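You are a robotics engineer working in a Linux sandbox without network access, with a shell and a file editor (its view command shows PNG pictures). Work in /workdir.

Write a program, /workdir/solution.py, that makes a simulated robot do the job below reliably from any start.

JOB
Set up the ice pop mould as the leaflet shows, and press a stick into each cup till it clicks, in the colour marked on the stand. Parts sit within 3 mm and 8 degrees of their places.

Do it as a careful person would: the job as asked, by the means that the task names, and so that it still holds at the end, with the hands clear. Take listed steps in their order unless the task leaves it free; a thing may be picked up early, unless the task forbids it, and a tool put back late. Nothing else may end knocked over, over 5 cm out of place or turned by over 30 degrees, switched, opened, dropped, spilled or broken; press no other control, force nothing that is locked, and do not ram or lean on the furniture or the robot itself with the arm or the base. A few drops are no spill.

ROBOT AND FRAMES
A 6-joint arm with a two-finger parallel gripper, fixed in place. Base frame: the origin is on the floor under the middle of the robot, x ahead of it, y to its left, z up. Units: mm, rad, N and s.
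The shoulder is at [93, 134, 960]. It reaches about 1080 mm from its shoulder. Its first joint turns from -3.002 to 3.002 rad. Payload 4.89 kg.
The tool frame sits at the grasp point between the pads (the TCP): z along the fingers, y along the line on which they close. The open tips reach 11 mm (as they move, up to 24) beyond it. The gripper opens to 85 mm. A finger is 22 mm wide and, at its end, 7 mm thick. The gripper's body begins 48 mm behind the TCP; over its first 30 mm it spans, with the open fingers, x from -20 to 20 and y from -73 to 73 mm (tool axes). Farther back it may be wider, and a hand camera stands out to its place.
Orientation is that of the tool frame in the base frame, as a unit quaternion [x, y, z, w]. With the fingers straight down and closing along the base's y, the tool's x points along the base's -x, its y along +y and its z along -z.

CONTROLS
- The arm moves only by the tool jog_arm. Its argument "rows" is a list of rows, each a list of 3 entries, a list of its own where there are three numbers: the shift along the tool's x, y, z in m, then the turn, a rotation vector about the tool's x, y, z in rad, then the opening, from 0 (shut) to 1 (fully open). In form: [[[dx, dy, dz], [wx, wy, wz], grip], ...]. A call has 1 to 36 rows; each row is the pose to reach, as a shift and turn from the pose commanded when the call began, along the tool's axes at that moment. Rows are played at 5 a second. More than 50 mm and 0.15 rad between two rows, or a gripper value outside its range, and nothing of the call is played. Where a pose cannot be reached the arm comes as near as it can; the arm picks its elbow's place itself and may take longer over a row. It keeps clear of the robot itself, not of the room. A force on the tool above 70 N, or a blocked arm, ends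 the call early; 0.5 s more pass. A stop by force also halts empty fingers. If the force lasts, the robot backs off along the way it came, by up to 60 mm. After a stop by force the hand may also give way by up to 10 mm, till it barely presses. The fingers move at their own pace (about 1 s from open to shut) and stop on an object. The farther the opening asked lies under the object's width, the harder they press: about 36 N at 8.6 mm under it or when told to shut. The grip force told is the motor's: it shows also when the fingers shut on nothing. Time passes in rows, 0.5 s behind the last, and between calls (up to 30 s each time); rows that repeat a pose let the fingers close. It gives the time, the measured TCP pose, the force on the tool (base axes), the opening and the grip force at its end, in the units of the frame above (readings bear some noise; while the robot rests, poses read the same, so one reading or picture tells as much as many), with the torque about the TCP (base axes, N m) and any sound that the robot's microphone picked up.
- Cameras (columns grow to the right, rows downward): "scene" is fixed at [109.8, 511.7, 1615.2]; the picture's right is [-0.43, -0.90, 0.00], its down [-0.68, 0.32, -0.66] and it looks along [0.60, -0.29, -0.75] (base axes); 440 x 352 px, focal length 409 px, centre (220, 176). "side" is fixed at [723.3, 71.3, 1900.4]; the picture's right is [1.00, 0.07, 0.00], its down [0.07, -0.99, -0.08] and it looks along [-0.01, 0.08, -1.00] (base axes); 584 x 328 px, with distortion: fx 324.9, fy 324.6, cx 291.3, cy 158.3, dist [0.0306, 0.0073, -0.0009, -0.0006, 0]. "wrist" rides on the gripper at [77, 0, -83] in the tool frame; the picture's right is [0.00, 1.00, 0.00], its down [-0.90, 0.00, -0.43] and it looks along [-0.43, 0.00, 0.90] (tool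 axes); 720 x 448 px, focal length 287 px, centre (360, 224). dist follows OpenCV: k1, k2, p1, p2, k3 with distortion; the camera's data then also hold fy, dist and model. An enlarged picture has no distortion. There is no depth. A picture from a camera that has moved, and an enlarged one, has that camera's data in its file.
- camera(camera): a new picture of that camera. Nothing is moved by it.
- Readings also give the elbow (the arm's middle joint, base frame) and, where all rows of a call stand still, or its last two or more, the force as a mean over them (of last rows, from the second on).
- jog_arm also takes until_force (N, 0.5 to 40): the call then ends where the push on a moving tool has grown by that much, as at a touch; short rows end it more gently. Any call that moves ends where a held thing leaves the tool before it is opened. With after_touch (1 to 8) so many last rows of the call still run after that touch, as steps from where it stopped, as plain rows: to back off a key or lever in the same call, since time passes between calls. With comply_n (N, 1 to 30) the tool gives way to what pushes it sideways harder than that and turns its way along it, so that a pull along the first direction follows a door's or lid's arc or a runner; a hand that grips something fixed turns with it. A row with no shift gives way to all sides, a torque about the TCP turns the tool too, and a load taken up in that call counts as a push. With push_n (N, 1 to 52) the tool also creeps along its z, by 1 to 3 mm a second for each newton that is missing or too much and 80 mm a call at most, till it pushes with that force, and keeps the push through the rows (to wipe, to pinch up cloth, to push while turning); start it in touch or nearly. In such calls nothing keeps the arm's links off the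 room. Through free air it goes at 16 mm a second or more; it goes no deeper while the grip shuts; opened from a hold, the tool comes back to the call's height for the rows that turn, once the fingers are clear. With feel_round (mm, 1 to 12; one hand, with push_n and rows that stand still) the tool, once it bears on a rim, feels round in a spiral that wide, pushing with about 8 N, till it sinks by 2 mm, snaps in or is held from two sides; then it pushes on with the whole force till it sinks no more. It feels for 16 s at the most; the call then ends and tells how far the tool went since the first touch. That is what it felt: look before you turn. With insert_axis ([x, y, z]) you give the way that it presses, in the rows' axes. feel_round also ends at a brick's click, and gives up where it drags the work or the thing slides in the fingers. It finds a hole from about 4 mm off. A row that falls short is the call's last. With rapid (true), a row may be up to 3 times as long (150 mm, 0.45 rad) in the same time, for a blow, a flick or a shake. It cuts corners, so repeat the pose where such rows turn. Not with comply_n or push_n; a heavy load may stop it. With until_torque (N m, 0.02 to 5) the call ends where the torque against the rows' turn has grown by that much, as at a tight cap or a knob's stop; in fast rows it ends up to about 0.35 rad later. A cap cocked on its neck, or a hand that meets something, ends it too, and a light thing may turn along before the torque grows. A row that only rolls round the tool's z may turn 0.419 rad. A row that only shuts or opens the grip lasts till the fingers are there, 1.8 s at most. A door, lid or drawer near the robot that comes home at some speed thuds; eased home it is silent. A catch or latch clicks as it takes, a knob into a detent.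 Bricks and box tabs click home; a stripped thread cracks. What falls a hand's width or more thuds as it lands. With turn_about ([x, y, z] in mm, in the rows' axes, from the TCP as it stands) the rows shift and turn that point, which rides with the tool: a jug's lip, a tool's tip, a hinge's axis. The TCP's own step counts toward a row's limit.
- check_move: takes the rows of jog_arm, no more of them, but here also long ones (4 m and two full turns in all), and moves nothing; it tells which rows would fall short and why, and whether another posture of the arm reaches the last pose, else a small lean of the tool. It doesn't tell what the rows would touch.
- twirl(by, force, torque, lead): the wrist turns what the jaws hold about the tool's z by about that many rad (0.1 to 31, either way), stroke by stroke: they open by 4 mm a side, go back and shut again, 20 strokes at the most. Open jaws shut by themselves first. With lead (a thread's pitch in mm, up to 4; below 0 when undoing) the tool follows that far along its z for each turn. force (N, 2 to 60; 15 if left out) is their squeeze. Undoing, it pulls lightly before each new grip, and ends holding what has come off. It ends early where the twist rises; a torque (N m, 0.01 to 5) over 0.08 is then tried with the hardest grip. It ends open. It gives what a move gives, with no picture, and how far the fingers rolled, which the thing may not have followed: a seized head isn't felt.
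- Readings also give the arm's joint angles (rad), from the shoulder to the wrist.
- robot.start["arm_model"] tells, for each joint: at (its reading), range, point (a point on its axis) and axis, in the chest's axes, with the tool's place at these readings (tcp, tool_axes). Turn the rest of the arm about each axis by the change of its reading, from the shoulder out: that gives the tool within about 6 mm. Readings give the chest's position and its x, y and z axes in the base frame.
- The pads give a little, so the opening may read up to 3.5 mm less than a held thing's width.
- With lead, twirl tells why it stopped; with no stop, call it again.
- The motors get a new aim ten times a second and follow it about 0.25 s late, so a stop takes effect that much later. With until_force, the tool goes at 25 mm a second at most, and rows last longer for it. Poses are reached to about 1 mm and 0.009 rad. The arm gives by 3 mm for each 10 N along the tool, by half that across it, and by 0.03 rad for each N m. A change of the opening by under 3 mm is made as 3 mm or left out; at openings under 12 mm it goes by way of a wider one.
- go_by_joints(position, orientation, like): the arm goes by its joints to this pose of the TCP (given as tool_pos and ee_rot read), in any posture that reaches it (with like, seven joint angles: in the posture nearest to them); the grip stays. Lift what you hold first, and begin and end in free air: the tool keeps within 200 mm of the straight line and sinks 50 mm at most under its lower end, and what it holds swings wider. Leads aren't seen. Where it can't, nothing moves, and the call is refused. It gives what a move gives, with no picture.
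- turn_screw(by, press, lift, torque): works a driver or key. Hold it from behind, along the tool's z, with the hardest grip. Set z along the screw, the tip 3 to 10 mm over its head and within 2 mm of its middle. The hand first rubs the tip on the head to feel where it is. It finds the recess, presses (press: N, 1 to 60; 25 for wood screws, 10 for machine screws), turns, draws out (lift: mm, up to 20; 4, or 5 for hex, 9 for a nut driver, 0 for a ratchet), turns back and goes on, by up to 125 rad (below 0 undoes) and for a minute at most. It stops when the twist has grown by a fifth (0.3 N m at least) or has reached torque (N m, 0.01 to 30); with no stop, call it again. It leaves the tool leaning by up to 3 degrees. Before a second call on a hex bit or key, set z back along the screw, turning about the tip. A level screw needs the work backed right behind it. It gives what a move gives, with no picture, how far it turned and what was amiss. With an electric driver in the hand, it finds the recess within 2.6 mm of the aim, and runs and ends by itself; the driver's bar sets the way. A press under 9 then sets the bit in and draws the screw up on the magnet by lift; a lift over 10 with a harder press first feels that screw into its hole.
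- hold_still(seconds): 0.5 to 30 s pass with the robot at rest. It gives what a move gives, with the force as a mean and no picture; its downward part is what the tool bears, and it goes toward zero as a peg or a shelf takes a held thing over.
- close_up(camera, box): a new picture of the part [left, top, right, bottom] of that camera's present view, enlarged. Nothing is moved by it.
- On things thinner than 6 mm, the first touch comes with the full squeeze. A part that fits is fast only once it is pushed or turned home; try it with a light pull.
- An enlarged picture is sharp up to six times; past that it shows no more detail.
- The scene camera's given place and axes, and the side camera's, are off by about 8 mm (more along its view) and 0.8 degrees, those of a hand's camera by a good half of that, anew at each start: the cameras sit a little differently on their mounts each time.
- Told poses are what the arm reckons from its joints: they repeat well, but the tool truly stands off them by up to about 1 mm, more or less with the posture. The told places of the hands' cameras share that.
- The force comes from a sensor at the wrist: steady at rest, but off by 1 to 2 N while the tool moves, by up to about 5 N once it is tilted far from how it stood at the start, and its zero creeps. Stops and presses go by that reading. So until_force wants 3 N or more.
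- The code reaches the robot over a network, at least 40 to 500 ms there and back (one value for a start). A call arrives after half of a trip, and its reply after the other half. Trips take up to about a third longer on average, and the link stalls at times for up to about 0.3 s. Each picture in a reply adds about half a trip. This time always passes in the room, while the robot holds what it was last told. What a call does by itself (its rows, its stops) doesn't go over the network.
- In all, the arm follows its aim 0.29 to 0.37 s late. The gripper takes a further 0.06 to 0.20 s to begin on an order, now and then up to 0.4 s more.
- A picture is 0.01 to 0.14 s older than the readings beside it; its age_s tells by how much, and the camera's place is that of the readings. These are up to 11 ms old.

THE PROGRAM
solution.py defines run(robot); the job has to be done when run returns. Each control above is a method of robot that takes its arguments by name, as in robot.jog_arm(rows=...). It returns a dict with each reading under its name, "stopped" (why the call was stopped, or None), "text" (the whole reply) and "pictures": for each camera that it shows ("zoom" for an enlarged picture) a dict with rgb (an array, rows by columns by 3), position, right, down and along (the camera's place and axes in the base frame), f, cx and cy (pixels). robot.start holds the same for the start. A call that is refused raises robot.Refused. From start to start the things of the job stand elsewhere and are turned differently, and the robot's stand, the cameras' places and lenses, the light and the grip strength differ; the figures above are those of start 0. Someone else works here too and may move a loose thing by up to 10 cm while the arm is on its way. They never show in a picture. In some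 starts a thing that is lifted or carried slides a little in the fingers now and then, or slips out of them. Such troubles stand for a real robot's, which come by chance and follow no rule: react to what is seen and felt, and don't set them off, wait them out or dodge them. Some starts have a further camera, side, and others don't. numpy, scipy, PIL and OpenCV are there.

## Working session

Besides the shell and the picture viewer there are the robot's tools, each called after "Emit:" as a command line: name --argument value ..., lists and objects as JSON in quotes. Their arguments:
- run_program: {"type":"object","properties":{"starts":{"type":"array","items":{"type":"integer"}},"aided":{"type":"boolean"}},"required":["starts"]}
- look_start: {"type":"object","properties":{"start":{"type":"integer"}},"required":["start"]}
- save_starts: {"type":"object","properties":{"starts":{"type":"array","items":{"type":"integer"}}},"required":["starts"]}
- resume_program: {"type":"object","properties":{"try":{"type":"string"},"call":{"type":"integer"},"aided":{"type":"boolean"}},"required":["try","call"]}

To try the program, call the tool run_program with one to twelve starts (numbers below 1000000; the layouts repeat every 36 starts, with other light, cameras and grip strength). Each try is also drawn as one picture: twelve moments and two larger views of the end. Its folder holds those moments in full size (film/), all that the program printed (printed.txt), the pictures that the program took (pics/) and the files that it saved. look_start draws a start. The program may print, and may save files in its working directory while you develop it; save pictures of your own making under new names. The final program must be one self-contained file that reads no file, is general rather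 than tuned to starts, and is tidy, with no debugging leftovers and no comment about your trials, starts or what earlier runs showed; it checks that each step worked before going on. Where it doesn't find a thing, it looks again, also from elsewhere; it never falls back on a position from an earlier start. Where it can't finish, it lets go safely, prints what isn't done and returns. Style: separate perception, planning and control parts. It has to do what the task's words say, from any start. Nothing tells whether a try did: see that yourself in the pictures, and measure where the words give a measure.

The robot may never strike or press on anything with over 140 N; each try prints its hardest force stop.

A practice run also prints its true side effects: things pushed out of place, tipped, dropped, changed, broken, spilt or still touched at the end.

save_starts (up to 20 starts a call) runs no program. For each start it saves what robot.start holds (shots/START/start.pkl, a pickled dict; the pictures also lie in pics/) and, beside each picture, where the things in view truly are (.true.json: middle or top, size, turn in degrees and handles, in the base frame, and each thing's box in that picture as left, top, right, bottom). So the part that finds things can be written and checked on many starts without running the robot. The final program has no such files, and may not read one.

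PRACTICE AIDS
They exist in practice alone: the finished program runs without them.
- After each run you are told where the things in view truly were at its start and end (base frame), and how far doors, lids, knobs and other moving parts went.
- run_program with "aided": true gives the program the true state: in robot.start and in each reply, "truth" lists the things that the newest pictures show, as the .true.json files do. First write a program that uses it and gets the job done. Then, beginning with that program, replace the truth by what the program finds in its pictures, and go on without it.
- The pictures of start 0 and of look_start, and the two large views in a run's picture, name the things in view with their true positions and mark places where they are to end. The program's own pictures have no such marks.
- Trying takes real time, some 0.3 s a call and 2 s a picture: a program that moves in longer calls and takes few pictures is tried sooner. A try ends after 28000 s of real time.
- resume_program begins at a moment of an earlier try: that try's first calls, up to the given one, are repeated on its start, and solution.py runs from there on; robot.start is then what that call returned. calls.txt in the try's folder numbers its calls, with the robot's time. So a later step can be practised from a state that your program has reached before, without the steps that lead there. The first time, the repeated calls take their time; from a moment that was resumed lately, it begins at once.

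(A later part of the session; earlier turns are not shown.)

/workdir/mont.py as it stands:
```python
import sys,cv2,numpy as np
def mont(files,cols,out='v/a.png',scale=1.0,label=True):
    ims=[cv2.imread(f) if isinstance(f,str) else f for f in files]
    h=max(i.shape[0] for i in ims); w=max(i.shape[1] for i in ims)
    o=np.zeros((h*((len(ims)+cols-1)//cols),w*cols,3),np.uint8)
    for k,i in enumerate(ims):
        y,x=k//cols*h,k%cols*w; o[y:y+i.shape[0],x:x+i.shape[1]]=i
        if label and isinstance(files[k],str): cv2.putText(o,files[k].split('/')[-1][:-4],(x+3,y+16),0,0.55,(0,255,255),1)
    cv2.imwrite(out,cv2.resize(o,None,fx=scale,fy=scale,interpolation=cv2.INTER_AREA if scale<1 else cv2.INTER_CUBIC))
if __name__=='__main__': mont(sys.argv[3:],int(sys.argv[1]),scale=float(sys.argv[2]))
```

```bash
cd /workdir && cat cl.py rl.py tl.py x_drop.py; ls runs | tail -30
```

```text
# rebuild the program's knowledge from the pictures of a clean run
exec(open('/workdir/rl.py').read())
import json
def pics(run):
    calls=[int(l.split()[0]) for l in open(f'/workdir/runs/{run}/calls.txt') if l.split()[-1]=='camera']
    files=sorted(glob.glob(f'/workdir/runs/{run}/pics/*_wrist.png'))[1:]
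    assert len(calls)==len(files),(len(calls),len(files))
    out={}
    for n,f in zip(calls,files):
        p=json.load(open(f[:-4]+'.json')); p['rgb']=cv2.imread(f)[...,::-1].copy(); out[n]=p
    return out
def rebuilt(run,like,first=(7,24)):
    P=pics(run); job=job_at(like,min(rec(like)['states'])); job.arm.lens.mount=job.arm.lens.mount.copy()
    return job,P
class Replay:
    """Stands in for the robot: moves are taken as done, pictures come from a clean run."""
    Refused=KeyError
    def __init__(s,run):
        s.start=pickle.load(open('/workdir/shots/%s/start.pkl'%run.split('start')[1],'rb')); s.P=pics(run); s.left=sorted(s.P); s.reply=dict(s.start)
        s.T=pose(s.start['tool_pos'],Rotation.from_quat(s.start['ee_rot']).as_matrix())
    def jog_arm(s,rows,**k):
        s.T=s.T@nudge(np.r_[np.array(rows[-1][0])*1000,rows[-1][1]])
        return dict(s.reply,tool_pos=s.T[:3,3],ee_rot=Rotation.from_matrix(s.T[:3,:3]).as_quat(),stopped=None)
    def camera(s,camera):
        return dict(pictures=dict(wrist=s.P[s.left.pop(0)]))
def begun(run):
    f='/tmp/%s.pkl'%run; r=Replay(run); job=Job(r)
    if os.path.exists(f): load_state(job,pickle.load(open(f,'rb')))
    else:
        job.begin(); pickle.dump(dump_state(job),open(f,'wb')); print('next picture',r.left[0])
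    return job,r.P
def save_fake(job,name,n):
    os.makedirs('/workdir/runs/'+name,exist_ok=True); pickle.dump(dict(start=job.robot.start,states={n:dump_state(job)}),open('/workdir/runs/%s/rec.pkl'%name,'wb'))
lean=lambda T: np.degrees(np.arccos(-T[2,2]))
# load recorded runs
exec(open('/workdir/tl.py').read())
_d=open('/workdir/dev.py').read(); exec(_d[_d.index('def _bodies'):_d.index('class Recorder')])
class FakeRobot:
    Refused=Exception
    def __init__(s,start): s.start=start
_R={}
def rec(run):
    run=glob.glob('/workdir/runs/%03d_*'%run)[0] if isinstance(run,int) else (run if '/' in run else '/workdir/runs/'+run)
    if run not in _R: _R[run]=pickle.load(open(run+'/rec.pkl','rb'))
    return _R[run]
def job_at(run,n):
    R=rec(run); job=Job(FakeRobot(R['start'])); e=[r for r in R['rec'] if r['n']==n]
    st=e[0]['state'] if e and e[0]['state'] else R['states'].get(n) or R['final']
    load_state(job,st); return job
def view_at(run,n,job=None):
    R=rec(run); job=job or job_at(run,n); e=[r for r in R['rec'] if r['n']==n][0]; prev=[r for r in R['rec'] if r['n']<n and 'opening' in r['reply']]
    p=dict(e['reply']['pictures']['wrist']); p['rgb']=cv2.imdecode(p['rgb'],1)
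    v=View(p,job.space.frame,job.arm.lens,prev[-1]['reply']['opening'] if prev else 85); v.truth=e['reply'].get('truth'); return v
def truth(v,job,name):
    F=invert(job.space.frame)
    return [(t['name'],apply(F,t['centre']).round(1),t['yaw'],t['tilt']) for t in v.truth or [] if name in t['name']]
def bright(im,g=0.7): return (255*(im/255.)**g).astype('u1')
# offline test helpers
import pickle,glob,sys,time,os
for _f in sorted(glob.glob('/workdir/src/*.py')): exec(compile(open(_f).read(),_f,'exec'))
np.set_printoptions(precision=2,suppress=True,linewidth=200)
from mont import mont
import lay
DEG=np.array([1,1,1,57.3,57.3,57.3])
def draw(view,bodies,scale=2,crop=None,others=()):
    im=cv2.resize(view.rgb[...,::-1],None,fx=scale,fy=scale,interpolation=cv2.INTER_CUBIC)
    for b in bodies:
        if not len(b.shape.edges) or b.tint is None: continue
        m=match_edges(view,b,view.depths([o for o in list(bodies)+list(others) if o is not b]),1)
        if m is None: continue
        for a,f in zip(view.project(apply(b.pose,m.points))[0],m.found):
            cv2.circle(im,tuple(((a*scale-0.5)*8).astype(int)),8,(255,255,0) if f>0.5 else (255,0,255),-1,cv2.LINE_AA,3)
    if crop is not None:
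        c=(view.project(crop[0])[0]*scale).astype(int); h=int(crop[1]*scale)
        im=cv2.copyMakeBorder(im,h,h,h,h,cv2.BORDER_CONSTANT); c=np.clip(c,0,view.size*scale); im=im[c[1]:c[1]+2*h,c[0]:c[0]+2*h]
    return im
def show(b): return '%s %s %s yaw %.0f tilt %.1f head %.0f'%(b.kind,b.tint,b.pose[:3,3].round(1),np.degrees(yaw_of(b.pose)),np.degrees(tilt_of(b.pose)),np.degrees(np.arctan2(b.pose[1,2],b.pose[0,2])))
SURVEYS={int(r.split('start')[1]):r for r in sorted(glob.glob('/workdir/runs/00[89]_*'))}
VERB=False
def DEBUG(*a):
    if VERB: print('   ',*[round(float(x),2) if isinstance(x,(float,np.floating)) else x for x in a])
EXTRA=0

KINDS, PER_SEAT, CHANCE, SEED, LAST_KIND = ('cup', 'stick'), 1, 0.4, 0, 'stick'
MAXCALLS, MAXSETBACKS = 1500, 30
def experiment(job, rec):
    rng = np.random.default_rng(SEED + int(job.robot.start['pictures']['wrist']['rgb'].sum()) % 100000)
    job.begin(); done = {}; current = [None]; old_go = Hand._go; old_adv = Job.advance
    def adv(self, seat, move):
        current[0] = seat; old_adv(self, seat, move)
    def go(self, tool):
        arm, seat = self.arm, current[0]
        if not (self.held and self.held.kind in KINDS and done.get(seat, 0) < PER_SEAT and distance(arm.pose, tool) > 100):
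            return old_go(self, tool)
        done[seat] = done.get(seat, 0) + 1
        if rng.random() > CHANCE: return old_go(self, tool)
        path = self.space.carrying_route(*self._way_to(tool), self.scene.front)
        arm.error = np.eye(4); tools = paced([arm.pose] + list(path[1:]), CARRY_STEP)[:33]
        k = int(rng.integers(1, len(tools))); tools = tools[:k + 2]
        aims = [self.space.frame @ t for t in tools]; rows = [arm._row(step_between(arm.aim, a)) for a in aims]
        for row in rows[k - 1:]: row[2] = float(min((arm.opening + 14) / 85, 1))
        arm.asked_opening = rows[-1][2] * 85; arm.reply = arm.robot.jog_arm(rows=rows); arm.aim = aims[-1]
        LOG('DROP', seat.name, 'row', k, (tools[k] @ self.grip)[:3, 3])
        raise Setback('DROPPED')
    Hand._go = go; Job.advance = adv
    if LAST_KIND == 'stick': job.work()
    else:
        while (seats := job.planner.open_seats()) and seats[0].kind in ('rail', LAST_KIND): job.serve(seats)
    print('LEFT', [s.name for s in job.seats if not s.part and s.kind in KINDS])
038_start145
038_start146
038_start148
040_start0
040_start1
040_start10
040_start11
040_start12
040_start14
040_start28
040_start3
040_start4
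040_start5
040_start8
040_start9
041_start15
041_start16
041_start17
041_start18
041_start19
041_start20
041_start21
041_start22
041_start23
041_start24
041_start25
041_start26
fake129
fake136
fake136b
```

Emit:
save_starts --starts '[18,23]'

```text
shots/18: start.pkl, pics/000_scene.true.json, pics/000_wrist.true.json, pics/000_side.true.json
shots/23: start.pkl, pics/000_scene.true.json, pics/000_wrist.true.json, pics/000_side.true.json
```

```bash
cd /workdir && cat runs/041_start18/printed.txt | tail -20; ls runs/041_start18 runs/041_start23 runs/041_start24; cat runs/041_start23/printed.txt | tail -20; cat src/c_fit.py
```

```text
back right cup: DROPPED
front middle cup: DROPPED
front middle cup: the cup does not go into its place
front middle cup: no way is found to bring a part there
back left stick: DROPPED
back right cup: the move was cut short
runs/041_start18:
calls.txt
dev.log
film
film.png
pics
printed.txt
solution.py

runs/041_start23:
calls.txt
dev.log
film
film.png
pics
printed.txt
solution.py

runs/041_start24:
calls.txt
dev.log
film
film.png
pics
printed.txt
rec.pkl
solution.py
back left cup: DROPPED
front left cup: DROPPED
front middle cup: a cup did not come up
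front middle cup: DROPPED
# ======================================================================================
# Perception: pictures, and the fitting of shapes to them
# ======================================================================================

TABLE_COLOUR = np.array([125.0, 112.0, 88.0])   # colours are scaled so that the table reads this
STICK_TINTS = ("red", "yellow", "green")
CELL = 3                                        # pixels to one cell of a depth picture
PALM_SLOPE = 0.69                               # the hand camera's rays below this meet the palm


def ramp(value, low, high):
    return np.clip((value - low) / (high - low), 0, 1)


def tint_maps(rgb):
    """For each colour of the job, how well each pixel agrees with it, from 0 to 1; and whether it is lit at all."""
    r, g, b = np.moveaxis(cv2.GaussianBlur(rgb, (0, 0), 0.6), -1, 0)
    total = r + g + b + 1
    u, v = (r - g) / total, (b - (r + g) / 2) / total
    lit = ramp(total, 35, 60)
    red = ramp(u + 1.1 * v, -0.02, 0.04) * ramp(u, 0.08, 0.13) * ramp(-v - 0.3 * u, 0, 0.03)
    brown = ramp(-v - 0.9 * u, -0.02, 0.01) * ramp(-v - 1.8 * u, 0.09, 0.06)
    maps = dict(
        lit=1.0,
        red=red,
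        yellow=ramp(-v - 1.8 * u, 0.055, 0.11) * ramp(u, 0, 0.04),
        green=ramp(-u, 0.02, 0.07) * ramp(-v, 0.02, 0.05),
        blue=ramp(v, 0.03, 0.1) * ramp(-u, 0.015, 0.05),
        white=ramp(v, -0.078, -0.058) * ramp(v, 0.07, 0.04) * ramp(abs(u), 0.05, 0.035) * ramp(total, 110, 170),
        wood=brown * ramp(u, 0.08, 0.11),
        table=brown * ramp(u, 0.12, 0.1) * ramp(u, 0.005, 0.02) * ramp(-v, 0.055, 0.07))
    return {name: (lit * value).astype(np.float32) for name, value in maps.items()}


def sample(image, pixels):
    """Bilinear look-up of an array of pixel positions."""
    flat = np.reshape(pixels, (-1, 2)).astype(np.float32) - 0.5
    padded = np.resize(flat, (len(flat) // 1024 + 1, 1024, 2))
    values = cv2.remap(image, padded, None, cv2.INTER_LINEAR, borderMode=cv2.BORDER_REPLICATE)
    return values.reshape((-1,) + image.shape[2:])[:len(flat)].reshape(pixels.shape[:-1] + image.shape[2:])


def told_camera(picture):
    axes = np.column_stack([picture["right"], picture["down"], picture["along"]])
    return pose(picture["position"], Rotation.from_matrix(axes).as_matrix())


class Lens:
    """What the pictures of one camera share: how it sits off its told place, and its colour cast."""

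    def __init__(self):
        self.mount = np.eye(4)
        self.gain = np.ones(3)


class View:
    """One picture. The gripper's opening is given for pictures that show the hand."""

    def __init__(self, picture, frame, lens, opening=None):
        self.rgb, self.lens, self.opening = picture["rgb"], lens, opening
        self.focal, self.centre = picture["f"], np.array([picture["cx"], picture["cy"]], float)
        self.size = np.array(self.rgb.shape[1::-1])
        self.told = invert(frame) @ told_camera(picture)
        self.slack = np.eye(4)
        self._tints = (None, None)

    @property
    def camera(self):
        return self.told @ self.lens.mount @ self.slack

    @property
    def tool(self):
        return self.told @ invert(CAMERA_IN_TOOL)

    def soft(self):
        return cv2.GaussianBlur(np.sqrt(self.rgb.astype(np.float32) + 8), (0, 0), 0.8)

    @property
    def tints(self):
        if self._tints[0] is not self.lens.gain:
            self._tints = self.lens.gain, tint_maps((self.rgb * self.lens.gain).astype(np.float32))
        return self._tints[1]

    def project(self, points):
        local = apply(invert(self.camera), points)
        depth = local[..., 2]
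        return local[..., :2] * (self.focal / np.maximum(depth, 1))[..., None] + self.centre, depth

    def rays(self, pixels):
        """Directions in the camera's axes, scaled to a depth of one."""
        return np.concatenate([(pixels - self.centre) / self.focal, np.ones(pixels.shape[:-1] + (1,))], -1)

    def depths(self, bodies, blank=()):
        """A coarse depth picture of the hand and the bodies. Blank bodies hide all on their rays."""
        columns, rows = self.size // CELL + 1
        result = np.full((rows, columns), 1e4, np.float32)
        rays = self.rays((np.moveaxis(np.mgrid[:rows, :columns][::-1], 0, -1) + 0.5) * CELL)
        for body in list(bodies) + list(blank):
            camera = invert(body.pose) @ self.camera
            for solid in body.shape.solids:
                cells = self.project(apply(body.pose, solid.points))[0] / CELL
                left, top = np.clip(cells.min(0), 0, (columns, rows)).astype(int)
                right, bottom = np.clip(cells.max(0) + 1, 0, (columns, rows)).astype(int)
                part = result[top:bottom, left:right]
                if part.size:
                    points = apply(camera, rays[top:bottom, left:right].reshape(-1, 3))
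                    depth = solid.entry(camera[:3, 3], points).reshape(part.shape)
                    np.minimum(part, np.where(np.isfinite(depth) & (body in blank), 0, depth), out=part)
        if self.opening is not None:
            hand = np.full_like(result, 1e4)
            balls = np.vstack(hand_balls(float(round(self.opening))))
            pixels, depth = self.project(apply(self.tool, balls[:, :3]))
            hand[rays[..., 1] > PALM_SLOPE] = 0
            for i in np.argsort(-depth):
                if depth[i] > 2 * balls[i, 3]:
                    size = 1.15 * balls[i, 3] * self.focal / depth[i] / CELL + 0.5
                    cv2.circle(hand, (pixels[i] / CELL).astype(int), int(size), float(depth[i] - balls[i, 3]), -1)
            result = np.minimum(result, hand)
        return cv2.erode(result, np.ones((3, 3), np.uint8))

    def sight(self, points, depths, border=0):
        """The pixels of points, and whether each is in plain view."""
        pixels, depth = self.project(points)
        inside = np.clip(pixels, border, self.size - 1 - border)
        cells = (inside / CELL).astype(int)
        seen = (inside == pixels).all(-1) & (depth > 20) & (depth < depths[cells[..., 1], cells[..., 0]] + 4)
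        return inside, seen


class Evidence:
    """What several views say about where a colour is. Bodies hide what lies behind them; blank
    ones, which account for the colour where they are seen, also what lies before them."""

    def __init__(self, views, tint, bodies=(), blank=()):
        others = [body for body in bodies if body not in blank]
        self.tint = tint
        self.views = [(view, view.depths(others, blank)) for view in views]

    def at(self, points, masks=itertools.repeat(True)):
        """For each point, the sum of the agreement and the number of views that see it.
        A mask for each view may leave points out. Deep shade does not speak against a stick's colour."""
        agreement, count = np.zeros((2,) + points.shape[:-1], np.float32)
        for (view, depths), mask in zip(self.views, masks):
            pixels, seen = view.sight(points, depths)
            cells, seen = (pixels[..., 1].astype(int), pixels[..., 0].astype(int)), seen & mask
            agreement += seen * view.tints[self.tint][cells]
            count += seen * view.tints["lit"][cells] if self.tint in STICK_TINTS else seen
        return agreement, count

    def score(self, poses, probes):
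        agreement, count = self.at(apply(poses, probes))
        return (agreement - 0.55 * count).mean(1)


def scatter(poses, spread, random):
    """The poses, each shifted and turned at random in its own axes."""
    steps = random.normal(size=(len(poses), 6)) * spread
    moves = np.tile(np.eye(4), (len(poses), 1, 1))
    moves[:, :3, :3], moves[:, :3, 3] = Rotation.from_rotvec(steps[:, 3:]).as_matrix(), steps[:, :3]
    return poses @ moves


def search(score, poses, spread, rounds=12, kept=24, tried=400):
    """The best-scoring pose, found by breeding from the best of the given ones."""
    random = np.random.default_rng(0)
    for scale in np.geomspace(1, 0.1, rounds):
        best = poses[np.argsort(-score(poses))[:kept]]
        poses = np.concatenate([best, scatter(best[np.arange(tried) % len(best)], scale * np.array(spread), random)])
    return poses[np.argmax(score(poses))]


@dataclasses.dataclass
class EdgeMatch:
    """Edge points of a body (in its frame and in the camera's) and the picture's edges beside them."""
    points: np.ndarray
    in_camera: np.ndarray
    slopes: np.ndarray      # how the offset in pixels changes as the point moves, in the camera's axes
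    offsets: np.ndarray     # pixels from the point to the picture's edge
    weights: np.ndarray
    found: np.ndarray       # whether a fitting edge lies right at the point


def match_edges(view, body, depths, reach):
    """Looks across each visible edge of the body, as far as reach, for an edge in the picture."""
    to_camera = invert(view.camera) @ body.pose
    eye, edges = invert(to_camera)[:3, 3], body.shape.edges
    facing = np.einsum("ij,ikj->ik", eye - edges[:, 0], edges[:, 2:]) > 0
    outline = facing[:, 0] != facing[:, 1]
    crease = facing.all(1) & (np.sum(edges[:, 2] * edges[:, 3], 1) < 0.5)
    keep = np.flatnonzero(np.where(body.shape.is_mouth, facing[:, 0], outline | crease))
    keep = keep[view.sight(apply(body.pose, edges[keep, 0]), depths, border=6)[1]]
    keep = keep[body.at(np.eye(4)).entry(eye, edges[keep, 0], grow=-0.3) > 0.995]
    if not len(keep):
        return None
    edges, outline = edges[keep], outline[keep]
    points = apply(to_camera, edges[:, 0])
    pixels, scale = view.project(apply(body.pose, edges[:, 0]))[0], view.focal / points[:, 2]
    outward = np.cross(edges[:, 1], edges[:, 0] - eye)
    outward *= np.sign(np.sum(outward * (edges[:, 2] + edges[:, 3]), 1))[:, None]
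    normals = unit((outward @ to_camera[:3, :3].T)[:, :2])

    span = int(max(2, reach * np.median(scale)))
    steps = np.arange(-span - 3, span + 4.0)
    across = pixels[:, None] + steps[:, None] * normals[:, None]
    tangents = (normals[:, ::-1] * (1, -1))[:, None]
    profile = sum(sample(view.soft, across + along * tangents) for along in (-1.5, 0, 1.5)) / 3
    strength = np.linalg.norm(profile[:, 2:] - profile[:, :-2], axis=2)
    before, middle, after = strength[:, 1:-3], strength[:, 2:-2], strength[:, 3:-1]
    tint = sample(view.tints[body.tint], across)
    inner = np.maximum(tint[:, :-6], tint[:, 1:-5])
    outer = np.minimum(tint[:, 5:-1], tint[:, 6:])
    fitting = np.where(outline[:, None], 0.2 + 0.4 * inner + 0.6 * np.maximum(inner - outer, 0),
                       0.3 + 0.5 * np.maximum(inner, outer))
    steps = steps[3:-3]
    merit = ((middle >= before) & (middle >= after) & (middle > 0.3)) * np.sqrt(middle) * fitting
    best = np.arange(len(keep)), np.argmax(merit * np.exp(-0.5 * (steps / (0.8 * span)) ** 2), 1)
    bend = np.minimum(before[best] - 2 * middle[best] + after[best], -1e-6)
    offsets = steps[best[1]] + np.clip(0.5 * (before[best] - after[best]) / bend, -0.5, 0.5)
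    weights = np.minimum(merit[best], 1) / (1 + (offsets / (0.3 * span)) ** 2) / (1 + (0.15 * scale) ** 2)
    slopes = np.column_stack([normals, -np.sum(normals * points[:, :2], 1) / points[:, 2]]) * scale[:, None]
    found = (merit[best] > 0.35) * np.exp(-0.5 * (offsets / (0.7 + 0.4 * scale)) ** 2)
    return EdgeMatch(edges[:, 0], points, slopes, offsets, weights, found)


MOUNT_DOUBT = np.array([5, 5, 6, 0.008, 0.008, 0.008])
VIEW_DOUBT = np.array([1, 1, 1, 0.003, 0.003, 0.003])
FREE = np.array([8, 8, 8, 0.3, 0.3, 0.3])
NEAR = np.array([2.5, 2.5, 2.5, 0.06, 0.06, 0.15])
FLAT = np.array([8, 8, 0.1, 0.0005, 0.0005, 0.1])
EDGE_NOISE = 1.5


def fit(views, doubts, others=(), reaches=(4, 3, 2, 1.5, 1, 1), slack=0, riders=()):
    """Moves bodies till their edges lie on those in the views.

    doubts maps each body to how far it may be off its present pose (shift and turn, own axes).
    Riders move as one with the first of these bodies. With slack, the camera's mount is found
    as well, and each view may be off by about that much.
    Returns, for each body, the share of its visible edge points that lie on an edge, and their number.
    """
    leaders = list(doubts)
    members = {body: (index, np.eye(4)) for index, body in enumerate(leaders)}
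    members.update({rider: (0, invert(leaders[0].pose) @ rider.pose) for rider in riders})
    unknowns = [(body, "pose", body.pose.copy(), doubts[body]) for body in leaders]
    if slack:
        unknowns += [(views[0].lens, "mount", np.eye(4), MOUNT_DOUBT)]
        unknowns += [(view, "slack", np.eye(4), slack * VIEW_DOUBT) for view in views]
    slots = np.arange(6 * len(unknowns)).reshape(-1, 6)
    depths = {}
    for view in views:
        layers = {None: view.depths(others), **{body: view.depths([body]) for body in members if len(members) > 1}}
        for body in members:
            depths[view, body] = np.min([layer for other, layer in layers.items() if other is not body], axis=0)
    for reach in reaches:
        stiffness = np.concatenate([np.asarray(doubt, float) ** -2 for *_, doubt in unknowns])
        normal = np.diag(stiffness)
        pull = -stiffness * np.concatenate([step_between(prior, getattr(owner, name))
                                            for owner, name, prior, _ in unknowns])
        found = {body: [] for body in members}
        for (v, view), (body, (index, offset)) in itertools.product(enumerate(views), members.items()):
            match = match_edges(view, body, depths[view, body], reach)
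            if match is None:
                continue
            slopes = match.slopes @ view.camera[:3, :3].T @ leaders[index].pose[:3, :3]
            jacobian, used = np.hstack([slopes, np.cross(apply(offset, match.points), slopes)]), slots[index]
            if slack:
                of_camera = -np.hstack([match.slopes, np.cross(match.in_camera, match.slopes)])
                jacobian = np.hstack([jacobian, of_camera, of_camera])
                used = slots[[index, len(leaders), len(leaders) + 1 + v]].ravel()
            weighted = jacobian.T * match.weights / EDGE_NOISE ** 2
            normal[np.ix_(used, used)] += weighted @ jacobian
            pull[used] += weighted @ match.offsets
            found[body].extend(match.found)
        for (owner, name, *_), step in zip(unknowns, np.linalg.solve(normal, pull).reshape(-1, 6)):
            setattr(owner, name, getattr(owner, name) @ nudge(step))
        for rider in riders:
            rider.pose = leaders[0].pose @ members[rider][1]
    return {body: (float(np.mean(values)) if values else 0.0, len(values)) for body, values in found.items()}
```

```bash
cd /workdir && cat dev.py; grep -n "camera" runs/041_start18/calls.txt | awk '{print $1}' | tr '\n' ' '; grep -v "^ " runs/041_start18/dev.log | cut -c1-200 | sed -n 1,80p
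```

```text
# ---------------------------------------------------------------- development wrapper
import pickle, traceback, time as _time
MAXCALLS, MAXSETBACKS, _SB = 900, 8, [0]
_LOG = open('dev.log', 'w'); _REC = []; _N = [0]
DEG = np.array([1, 1, 1, 57.3, 57.3, 57.3])
np.set_printoptions(precision=1, suppress=True, linewidth=200)
def LOG(*a):
    print('[%d]' % _N[0], *[round(float(x), 2) if isinstance(x, (float, np.floating)) else x for x in a], file=_LOG, flush=True)
def show(b): return '%s %s %s yaw %.1f tilt %.1f head %.0f'%(b.kind,b.tint,b.pose[:3,3].round(1),np.degrees(yaw_of(b.pose)),np.degrees(tilt_of(b.pose)),np.degrees(np.arctan2(b.pose[1,2],b.pose[0,2])))
def _bodies(bs): return [(b.kind, b.tint, b.pose.copy()) for b in bs if b.kind != 'clutter']
def dump_state(job):
    sc = job.scene
    return dict(frame=job.space.frame, mount=job.arm.lens.mount, gain=job.arm.lens.gain, aim=job.arm.aim, error=job.arm.error,
                asked=job.arm.asked_opening, board=sc.board.pose, stand=sc.stand.pose, front=sc.front, marks=list(sc.marks), clicked=[s.clicked for s in sc.seats],
                loose=_bodies(sc.loose), seats=[_bodies([s.part])[0] if s.part else None for s in sc.seats],
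                clutter=np.packbits(sc.clutter[0].shape.solids[0].distances < 0) if sc.clutter else None,
                held=sc.loose.index(job.hand.held) if job.hand and job.hand.held in sc.loose else None, grip=job.hand.grip if job.hand else None)
def load_state(job, d):
    job.space.frame = d['frame']; a = job.arm; a.lens.mount, a.lens.gain, a.aim, a.error, a.asked_opening = d['mount'], d['gain'], d['aim'], d['error'], d['asked']
    mk = lambda k, t, P: Body(k, dict(SHAPES, stand=STAND)[k], P, t)
    sc = job.scene = Scene([s for st in job.steps for s in st], Body('board', BOARD, d['board'], 'wood'), mk('stand', 'white', d['stand']), [mk(*b) for b in d['loose']], d['front'])
    sc.marks = d['marks']
    for s, b in zip(sc.seats, d['seats']): s.part = b and mk(*b)
    if d['clutter'] is not None:
        g = grid(*AREA, (5, 340), step=Heap.STEP); f = np.unpackbits(d['clutter'])[:g[..., 0].size].reshape(g.shape[:-1]) > 0
        sc.clutter = [Body('clutter', Shape(plain=[Heap(g, f)]), np.eye(4))]
    job.hand = Hand(a, sc); job.planner = Planner(job.space, sc, job.steps); job.surveys = 1
    for s, c in zip(sc.seats, d.get('clicked', [])): s.clicked = c
    if d['held'] is not None: job.hand.held, job.hand.grip = sc.loose[d['held']], d['grip']
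class Recorder:
    def __init__(self, robot):
        self._r = robot; self.start = robot.start; self.Refused = robot.Refused; self.job = None
    def __getattr__(self, name):
        def call(**kw):
            _N[0] += 1
            if len(_REC) > MAXCALLS or _SB[0] > MAXSETBACKS: raise KeyboardInterrupt('development limit')
            state = dump_state(self.job) if name == 'camera' and self.job and self.job.scene else None
            r = getattr(self._r, name)(**kw)
            opts = {k: v for k, v in kw.items() if k != 'rows'}
            if name == 'jog_arm':
                extra = [l for l in r['text'].split('\n') if l.split(':')[0] not in ('time', 'tool_pos', 'ee_rot', 'ft_force', 'mean force', 'torque', 'opening', 'finger_force', 'joint angles', 'elbow', 'chest position', 'chest axes', 'truth') and not l.startswith('joints allow')]
                if opts or extra or not np.any(kw['rows'][-1][0]) or np.abs(kw['rows'][-1][0]).max() < 1e-6:
                    F = invert(self.job.space.frame)
                    LOG('    jog', len(kw['rows']), opts, 't', r['time'], apply(F, r['tool_pos']), 'F', F[:3, :3] @ r['ft_force'], 'op', r['opening'], 'ff', r['finger_force'], ' / '.join(e.replace('the force on the tool changed by as much as was asked', 'force').split('; the commanded')[0] for e in extra)[:200])
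            rec = {k: v for k, v in r.items() if k != 'pictures'}
            rec['pictures'] = {k: dict(p, rgb=cv2.imencode('.png', p['rgb'])[1]) for k, p in r.get('pictures', {}).items()}
            _REC.append(dict(n=_N[0], name=name, kw=kw, reply=rec, state=state, frame=self.job.space.frame))
            return r
        return call
_STATES = {}
def _wrap(owner, name, before=None, after=None):
    f = owner[name] if isinstance(owner, dict) else getattr(owner, name)
    def g(*a, **k):
        c = before(*a, **k) if before else None
        r = f(*a, **k)
        if after: after(r, c, *a, **k)
        return r
    if isinstance(owner, dict): owner[name] = g
    else: setattr(owner, name, g)
_Q = [None, None]; _INSURVEY = [False]
def _setq(i):
    def f(r, *a, **k): _Q[i] = r
    return f
def _best(r, *a, **k): _Q[0] = r if _Q[0] is None or r[0] > _Q[0][0] else _Q[0]
_wrap(globals(), 'refine', after=_best); _wrap(globals(), 'shown_share', after=_setq(1))
def _conf(r, c, views, body, *a, **k):
    if not _INSURVEY[0] or not r: LOG('   confirm', r, show(body), 'moved', step_between(c, body.pose) * DEG, 'edges %.2f/%d' % _Q[0], 'share %.2f/%.2f' % _Q[1])
_wrap(globals(), 'confirm', before=lambda v, b, *a, **k: (_Q.__setitem__(0, None), b.pose.copy())[1], after=_conf)
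_wrap(Scene, 'follow_mould', after=lambda r, c, s, *v: LOG('   follow', s.stand.pose[:3, 3]))
_wrap(Scene, 'refit_mould', before=lambda s, v, *a: s.stand.pose.copy(), after=lambda r, c, s, v, *a: LOG('   mould', r, s.stand.pose[:3, 3], 'yaw %.2f' % np.degrees(yaw_of(s.stand.pose))))
def _upd(r, c, s, v):
    _INSURVEY[0] = False
    LOG('SURVEY', len(v), 'views; marks', s.marks, 'seated', len(s.seated), 'loose', len(s.loose), 'board', s.board.pose[:2, 3], 'yaw %.1f' % np.degrees(yaw_of(s.board.pose)))
    for b in s.loose: LOG('     ', show(b))
_wrap(Scene, 'update', before=lambda s, v: _INSURVEY.__setitem__(0, True), after=_upd)
_lean = lambda T: np.degrees(np.arccos(np.clip(-T[2, 2], -1, 1)))
def _adv(job, seat, m):
    _STATES[_N[0]] = dump_state(job); grip = invert(m.grasp.tool) @ m.part.pose; f = m.grasp.hold.flats
    LOG('ADVANCE', seat.name, 't', job.arm.reply['time'], 'cpu %.0f' % _time.process_time(), '|', show(m.part), '->', type(m.goal).__name__ + ' loosely' * m.goal.loosely + ' in place' * m.goal.in_place,
        'stem' * (f is STEM_FLATS) + 'faces' * (f is FACE_FLATS) + 'disc' * bool(m.grasp.hold.width == DISC_TOP), 'cost %.1f+%.1f w %.0f/%.0f slant %.0f lean %.0f/%.0f' % (m.grasp.cost, m.placing.cost, m.grasp.hold.width, m.grasp.opening, np.degrees(slant_of(grip)), _lean(m.grasp.tool), _lean(m.placing.tool)))
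_wrap(Job, 'advance', before=_adv)
def _sl(job, s):
    _STATES[_N[0]] = dump_state(job); LOG('ADVANCE SLIDE', s.way, 'hold', s.grasp.hold.point, 'lean %.0f' % _lean(s.grasp.tool), 'op', s.grasp.opening)
_wrap(Job, 'slide', before=_sl)
_oldwork = Job.work
def _work(self):
    try: _oldwork(self)
    except Exception: LOG(traceback.format_exc()); raise
Job.work = _work
_wrap(Planner, 'next_move', after=lambda r, c, *a: r is None and LOG('NO MOVE'))
_wrap(Scene, 'put_in', after=lambda r, c, s, p, seat: LOG('  SEATED', seat.name))
_wrap(Hand, '_hover', after=lambda r, c, h, g: LOG('   hover:', '' if r.goal is g else 'FALLBACK ' + type(r.goal).__name__, 'tool', r.tool[:3, 3], 'part', r.part[:3, 3], 'lean %.0f' % _lean(r.tool), 'grip', h.grip[:3, 3], 'slant %.1f' % np.degrees(slant_of(h.grip)), 'off', step_between(h.arm.pose, shift(z=r.goal.lift) @ r.tool) * DEG))
_wrap(Surveyor, '_reframe', after=lambda r, c, s, P, *a, **k: LOG('reframe', step_between(np.eye(4), P) * DEG))
_oldinit = Setback.__init__
def _sb(self, *a): _oldinit(self, *a); LOG('SETBACK', *a); _SB[0] += 0 if isinstance(self, SecondThought) else 1
Setback.__init__ = _sb
RESUME = None
def run(robot):
    rec = Recorder(robot)
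    if RESUME:
        old = pickle.load(open('/workdir/runs/%s/rec.pkl' % RESUME[0], 'rb'))
        rec.start = dict(old['start'], **robot.start); rec.start['arm_model'] = old['start']['arm_model']; _N[0] = RESUME[1]
    job = rec.job = Job(rec)
    if RESUME: load_state(job, old['states'][RESUME[1]]); job.begin = lambda: None
    try: experiment(job, rec) if 'experiment' in globals() else job.run()
    except BaseException:
        LOG(traceback.format_exc()); print(traceback.format_exc()[-300:])
    finally:
        pickle.dump(dict(rec=_REC, states=_STATES, start=dict(rec.start), final=dump_state(job) if job.scene else None), open('rec.pkl', 'wb'))
        LOG('END cpu %.0f' % _time.process_time())
2:2 4:4 6:6 8:8 11:11 13:13 15:15 17:17 19:19 21:21 23:23 25:25 28:28 33:33 35:35 40:40 44:44 49:49 51:51 56:56 60:60 65:65 67:67 72:72 76:76 81:81 83:83 88:88 93:93 98:98 102:102 104:104 107:107 109:109 111:111 113:113 115:115 117:117 119:119 121:121 124:124 129:129 131:131 136:136 140:140 145:145 147:147 152:152 156:156 161:161 165:165 167:167 170:170 172:172 174:174 176:176 178:178 180:180 182:182 184:184 187:187 192:192 194:194 199:199 204:204 209:209 215:215 217:217 220:220 222:222 224:224 226:226 228:228 230:230 232:232 234:234 237:237 242:242 244:244 249:249 252:252 254:254 257:257 259:259 261:261 263:263 265:265 268:268 270:270 272:272 274:274 276:276 279:279 281:281 283:283 285:285 287:287 289:289 291:291 293:293 296:296 298:298 301:301 303:303 305:305 307:307 309:309 311:311 313:313 315:315 318:318 323:323 326:326 329:329 331:331 333:333 335:335 337:337 339:339 341:341 343:343 347:347 352:352 355:355 357:357 360:360 362:362 364:364 366:366 368:368 370:370 372:372 374:374 [0] reframe [748.  231.4 725.3   0.    0.  -44.8]
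[4] reframe [-12.2  -1.    1.6   0.    0.   -0.1]
[25] reframe [ 7.2 -2.5 11.3  0.   0.  -0.2]
[25]    mould True [0.3 0.2 8.7] yaw 0.02
[25] SURVEY 10 views; marks ['red', 'yellow', 'green'] seated 0 loose 14 board [0. 0.] yaw -0.0
[25]       rail blue [-225.2  101.5   26. ] yaw 0.0 tilt 0.1 head 41
[25]       rail blue [225.1 101.6  25.9] yaw -0.0 tilt 0.3 head -93
[25]       stick red [239.6 -10.5  71.7] yaw 23.4 tilt 1.0 head -64
[25]       stick red [ 273.4 -127.8   20.3] yaw 124.5 tilt 106.7 head 121
[25]       stick yellow [  80.8 -119.2   20.7] yaw -12.5 tilt 106.8 head -18
[25]       stick yellow [ 158.9 -104.2   20.3] yaw 38.0 tilt 103.4 head 107
[25]       stick green [314.9   2.2  76.4] yaw 175.1 tilt 1.7 head -91
[25]       stick green [396.8  57.2  18.7] yaw 11.5 tilt 104.4 head 46
[25]       cup white [-388.1  -21.     0.5] yaw -101.4 tilt 0.4 head 86
[25]       cup white [-359.8 -126.     1.2] yaw -125.8 tilt 0.4 head 79
[25]       cup white [-385.2   48.3    0.6] yaw 76.0 tilt 0.2 head 63
[25]       cup white [-309.8  -38.9    9.6] yaw 93.0 tilt 0.3 head 125
[25]       cup white [ 54.2 110.3   9.3] yaw -93.6 tilt 0.3 head 123
[25]       cup white [-164.   -32.     9.6] yaw -72.2 tilt 0.2 head 88
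[25] ADVANCE back rail t 58.0 cpu 38 | rail blue [-225.2  101.5   26. ] yaw 0.0 tilt 0.1 head 41 -> ToSeat  cost 0.4+0.6 w 44/58 slant 0 lean 0/0
[26]     jog 3 {} t 90.2 [207.4 -89.8 342.7] F [-0.2 -0.8  1.2] op 58.5 ff 0.1 
[28]    confirm True rail blue [-225.1  101.6   26.6] yaw -0.0 tilt 0.2 head -50 moved [ 0.1  0.1  0.5  0.2  0.  -0. ] edges 0.97/235 share 0.98/1.00
[30]     jog 6 {'until_force': 5.0} t 98.9 [-224.9  101.6   40.2] F [-0.5 -0.1 -0.5] op 58.5 ff 0.0 
[31]     jog 3 {} t 100.6 [-224.9  101.5   40.2] F [-0.5 -0.1 -0.5] op 44.1 ff 21.4 
[32]     jog 7 {'until_force': 10.0} t 103.3 [-225.2  101.2   80.6] F [-0.5 -0.1 -0.9] op 44.1 ff 21.1 
[33]    confirm True rail blue [-225.2  101.4   66.8] yaw -0.0 tilt 0.3 head 137 moved [ 0.3 -0.2 -0.2 -0.1 -0.6  0. ] edges 0.94/162 share 0.98/0.77
[35]    confirm True rail blue [ -0.5  32.4 113.6] yaw -0.1 tilt 0.4 head 142 moved [ 0.   0.  -0.2 -0.1 -0.2 -0.1] edges 0.93/162 share 0.98/0.77
[35]    mould True [-0.4 -0.5 10. ] yaw -0.00
[35]    follow [0.3 0.2 8.7]
[35]    hover:  tool [  0.2  32.2 101.8] part [ 0.3 32.1 87.7] lean 1 grip [-0.4 -0.1 14. ] slant 0.8 off [-0.9 -0.4 -0.1 -0.3  0.4 -0.1]
[37]     jog 8 {'until_force': 5.0} t 111.9 [  0.6  31.7 102.2] F [-0.7 -0.1  3.3] op 44.1 ff 21.2 
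[38]     jog 3 {} t 114.0 [  0.4  31.7 102.2] F [-0.2  0.1  0.1] op 52.6 ff 0.1 
[39]     jog 8 {'until_force': 10.0} t 117.1 [  0.9  31.7 150.1] F [-0.2  0.1 -0.8] op 52.6 ff 0.1 
[40]    confirm True rail blue [ 0.6 32.  88.4] yaw -0.1 tilt 0.4 head 132 moved [ 0.2 -0.1  2.2 -0.4 -0.3 -0.1] edges 0.91/212 share 0.98/1.00
[40]   SEATED back rail
[40]    mould True [-0.2 -0.1 10.5] yaw -0.15
[40]    follow [0.1 0.  9.6]
[41] ADVANCE front rail t 118.8 cpu 42 | rail blue [225.1 101.6  25.9] yaw -0.0 tilt 0.3 head -93 -> ToSeat  cost 6.2+3.3 w 44/58 slant 11 lean 11/10
[42]     jog 3 {} t 122.8 [  0.5  31.2 190.1] F [-0.1 -0.1 -0.9] op 58.1 ff 0.1 
[44]    confirm True rail blue [225.5 101.5  26. ] yaw 0.0 tilt 0.4 head 116 moved [ 0.4 -0.1  0.1 -0.7 -0.2  0. ] edges 0.97/279 share 0.98/1.00
[46]     jog 6 {'until_force': 5.0} t 129.3 [142.5 103.   43.5] F [-0.6 -0.  -0.4] op 58.1 ff 0.1 
[47]     jog 3 {} t 130.9 [142.4 103.1  43.7] F [-0.2  0.2  0.2] op 44.5 ff 24.7 
[48]     jog 7 {'until_force': 10.0} t 133.6 [142.3 102.6  84.1] F [-0.3  0.1 -1.8] op 44.5 ff 25.0 
[49]    confirm True rail blue [225.8 100.6  66.2] yaw -0.5 tilt 1.2 head 97 moved [ 0.7  0.4  0.4  2.4 -0.1  0.5] edges 0.97/189 share 0.98/0.68
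[51]    confirm True rail blue [ -0.5 -31.9 114.5] yaw 0.1 tilt 0.4 head -91 moved [-0.1  0.1  0.1  0.6  0.   0. ] edges 0.95/189 share 0.98/0.68
[51]    mould True [1.3 0.5 8.6] yaw -0.18
[51]    follow [0.1 0.  9.6]
[51]    hover:  tool [-83.6 -30.6 106.8] part [  0.1 -31.9  88.6] lean 10 grip [-79.4   0.5  32.1] slant 10.2 off [-0.6  0.4 -0.1  0.5  0.1  0.1]
[53]     jog 8 {'until_force': 5.0} t 141.9 [-83.  -30.1 106.1] F [-0.3 -0.6  0.5] op 44.5 ff 24.2 
[54]     jog 3 {} t 143.4 [-83.  -31.2 105.1] F [-0.8  0.1 -0.4] op 53.4 ff 0.1 
[55]     jog 8 {'until_force': 10.0} t 146.6 [-91.7 -28.  154. ] F [-0.1 -0.2 -1.3] op 53.4 ff 0.1 
[56]    confirm True rail blue [  0.  -31.4  88.3] yaw 0.2 tilt 0.3 head 127 moved [-0.1  0.5  1.2 -0.2 -0.2  0.2] edges 0.97/256 share 0.98/1.00
[56]   SEATED front rail
[56]    mould True [0.9 0.5 8.9] yaw -0.02
[56]    follow [0.5 0.3 9.3]
[57] ADVANCE back left cup t 148.0 cpu 46 | cup white [-164.   -32.     9.6] yaw -72.2 tilt 0.2 head 88 -> ToSeat  cost 0.4+2.1 w 39/54 slant 0 lean 0/0
[58]     jog 3 {} t 152.3 [-92.7 -28.  189.6] F [-0.6 -0.6 -0.6] op 53.4 ff 0.0 
[60]    confirm True cup white [-164.4  -31.7    9.8] yaw -72.2 tilt 0.3 head 49 moved [-0.3 -0.3  0.1 -0.2  0.1 -0. ] edges 0.81/150 share 0.69/1.00
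[62]     jog 6 {'until_force': 5.0} t 158.3 [-164.1  -31.3  104.1] F [-0.4 -0.1  0.2] op 53.4 ff 0.1 
[63]     jog 3 {} t 160.2 [-164.1  -31.3  104.3] F [-0.7 -0.   0.3] op 38.6 ff 16.8 
[64]     jog 7 {'until_force': 10.0} t 162.9 [-164.2  -31.3  144. ] F [-0.7 -0.6 -1.1] op 38.6 ff 16.7 
[65]    confirm True cup white [-164.7  -31.2   49.6] yaw -72.5 tilt 0.3 head 2 moved [-0.1  0.1  0.3 -0.   0.2  0. ] edges 0.80/137 share 0.52/0.91
[67]    confirm True cup white [-55.9  32.2 108.3] yaw -60.2 tilt 0.3 head -173 moved [ 0.1  0.1  0.1  0.1 -0.1  0. ] edges 0.87/137 share 0.80/0.91
[67]    mould True [0.2 0.1 9.4] yaw -0.07
[67]    follow [0.4 0.2 9.3]
[67]    hover:  tool [-56.   32.3 120.5] part [-55.6  32.2  26.3] lean 0 grip [ 0.1  0.1 94.3] slant 0.2 off [-0.5  0.2  0.1  0.1  0.2 -0.1]
[69]     jog 19 {'until_force': 5.0} t 172.9 [-56.2  31.9 118.3] F [-0.4 -0.2 -0.2] op 38.6 ff 17.1 
[70]     jog 3 {} t 174.5 [-56.2  31.9 118.3] F [-0.   0.1  0.3] op 48.0 ff 0.1 
[71]     jog 8 {'until_force': 10.0} t 177.7 [-56.2  32.3 169. ] F [-0.2 -0.4 -0.9] op 48.0 ff 0.1 
[72]    confirm True cup white [-55.8  32.   23.8] yaw -60.1 tilt 0.1 head 164 moved [ 0.1 -0.3 -0.9 -0.  -0.1 -0. ] edges 0.96/109 share 0.94/0.50
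[72]   SEATED back left cup
[72]    mould True [0.5 0.5 9.1] yaw 0.01
[72]    follow [0.4 0.3 9.2]
[73] ADVANCE back middle cup t 179.2 cpu 51 | cup white [-309.8  -38.9    9.6] yaw 93.0 tilt 0.3 head 125 -> ToSeat  cost 0.4+2.1 w 39/54 slant 0 lean 0/0
[74]     jog 3 {} t 183.7 [-57.   32.2 190. ] F [-0.5 -0.2 -1.2] op 53.8 ff 0.0 
[76]    confirm True cup white [-310.   -38.6    9.8] yaw 93.0 tilt 0.3 head 52 moved [ 0.3  0.2  0.2  0.4 -0.1 -0. ] edges 0.89/151 share 0.79/1.00
[78]     jog 6 {'until_force': 5.0} t 190.2 [-309.3  -38.1  104.4] F [-0.5 -0.1  0. ] op 53.8 ff 0.1 
[79]     jog 3 {} t 192.1 [-309.3  -38.1  103.5] F [-0.9  0.1  0.3] op 37.8 ff 16.8 
[80]     jog 7 {'until_force': 10.0} t 194.8 [-309.3  -38.2  143.7] F [-0.6 -0.4 -1.2] op 37.8 ff 16.9 
[81]    confirm True cup white [-309.5  -38.7   50.1] yaw 93.0 tilt 0.6 head 103 moved [-0.7  0.3  0.8 -0.1  0.5 -0. ] edges 0.76/137 share 0.67/0.88
```

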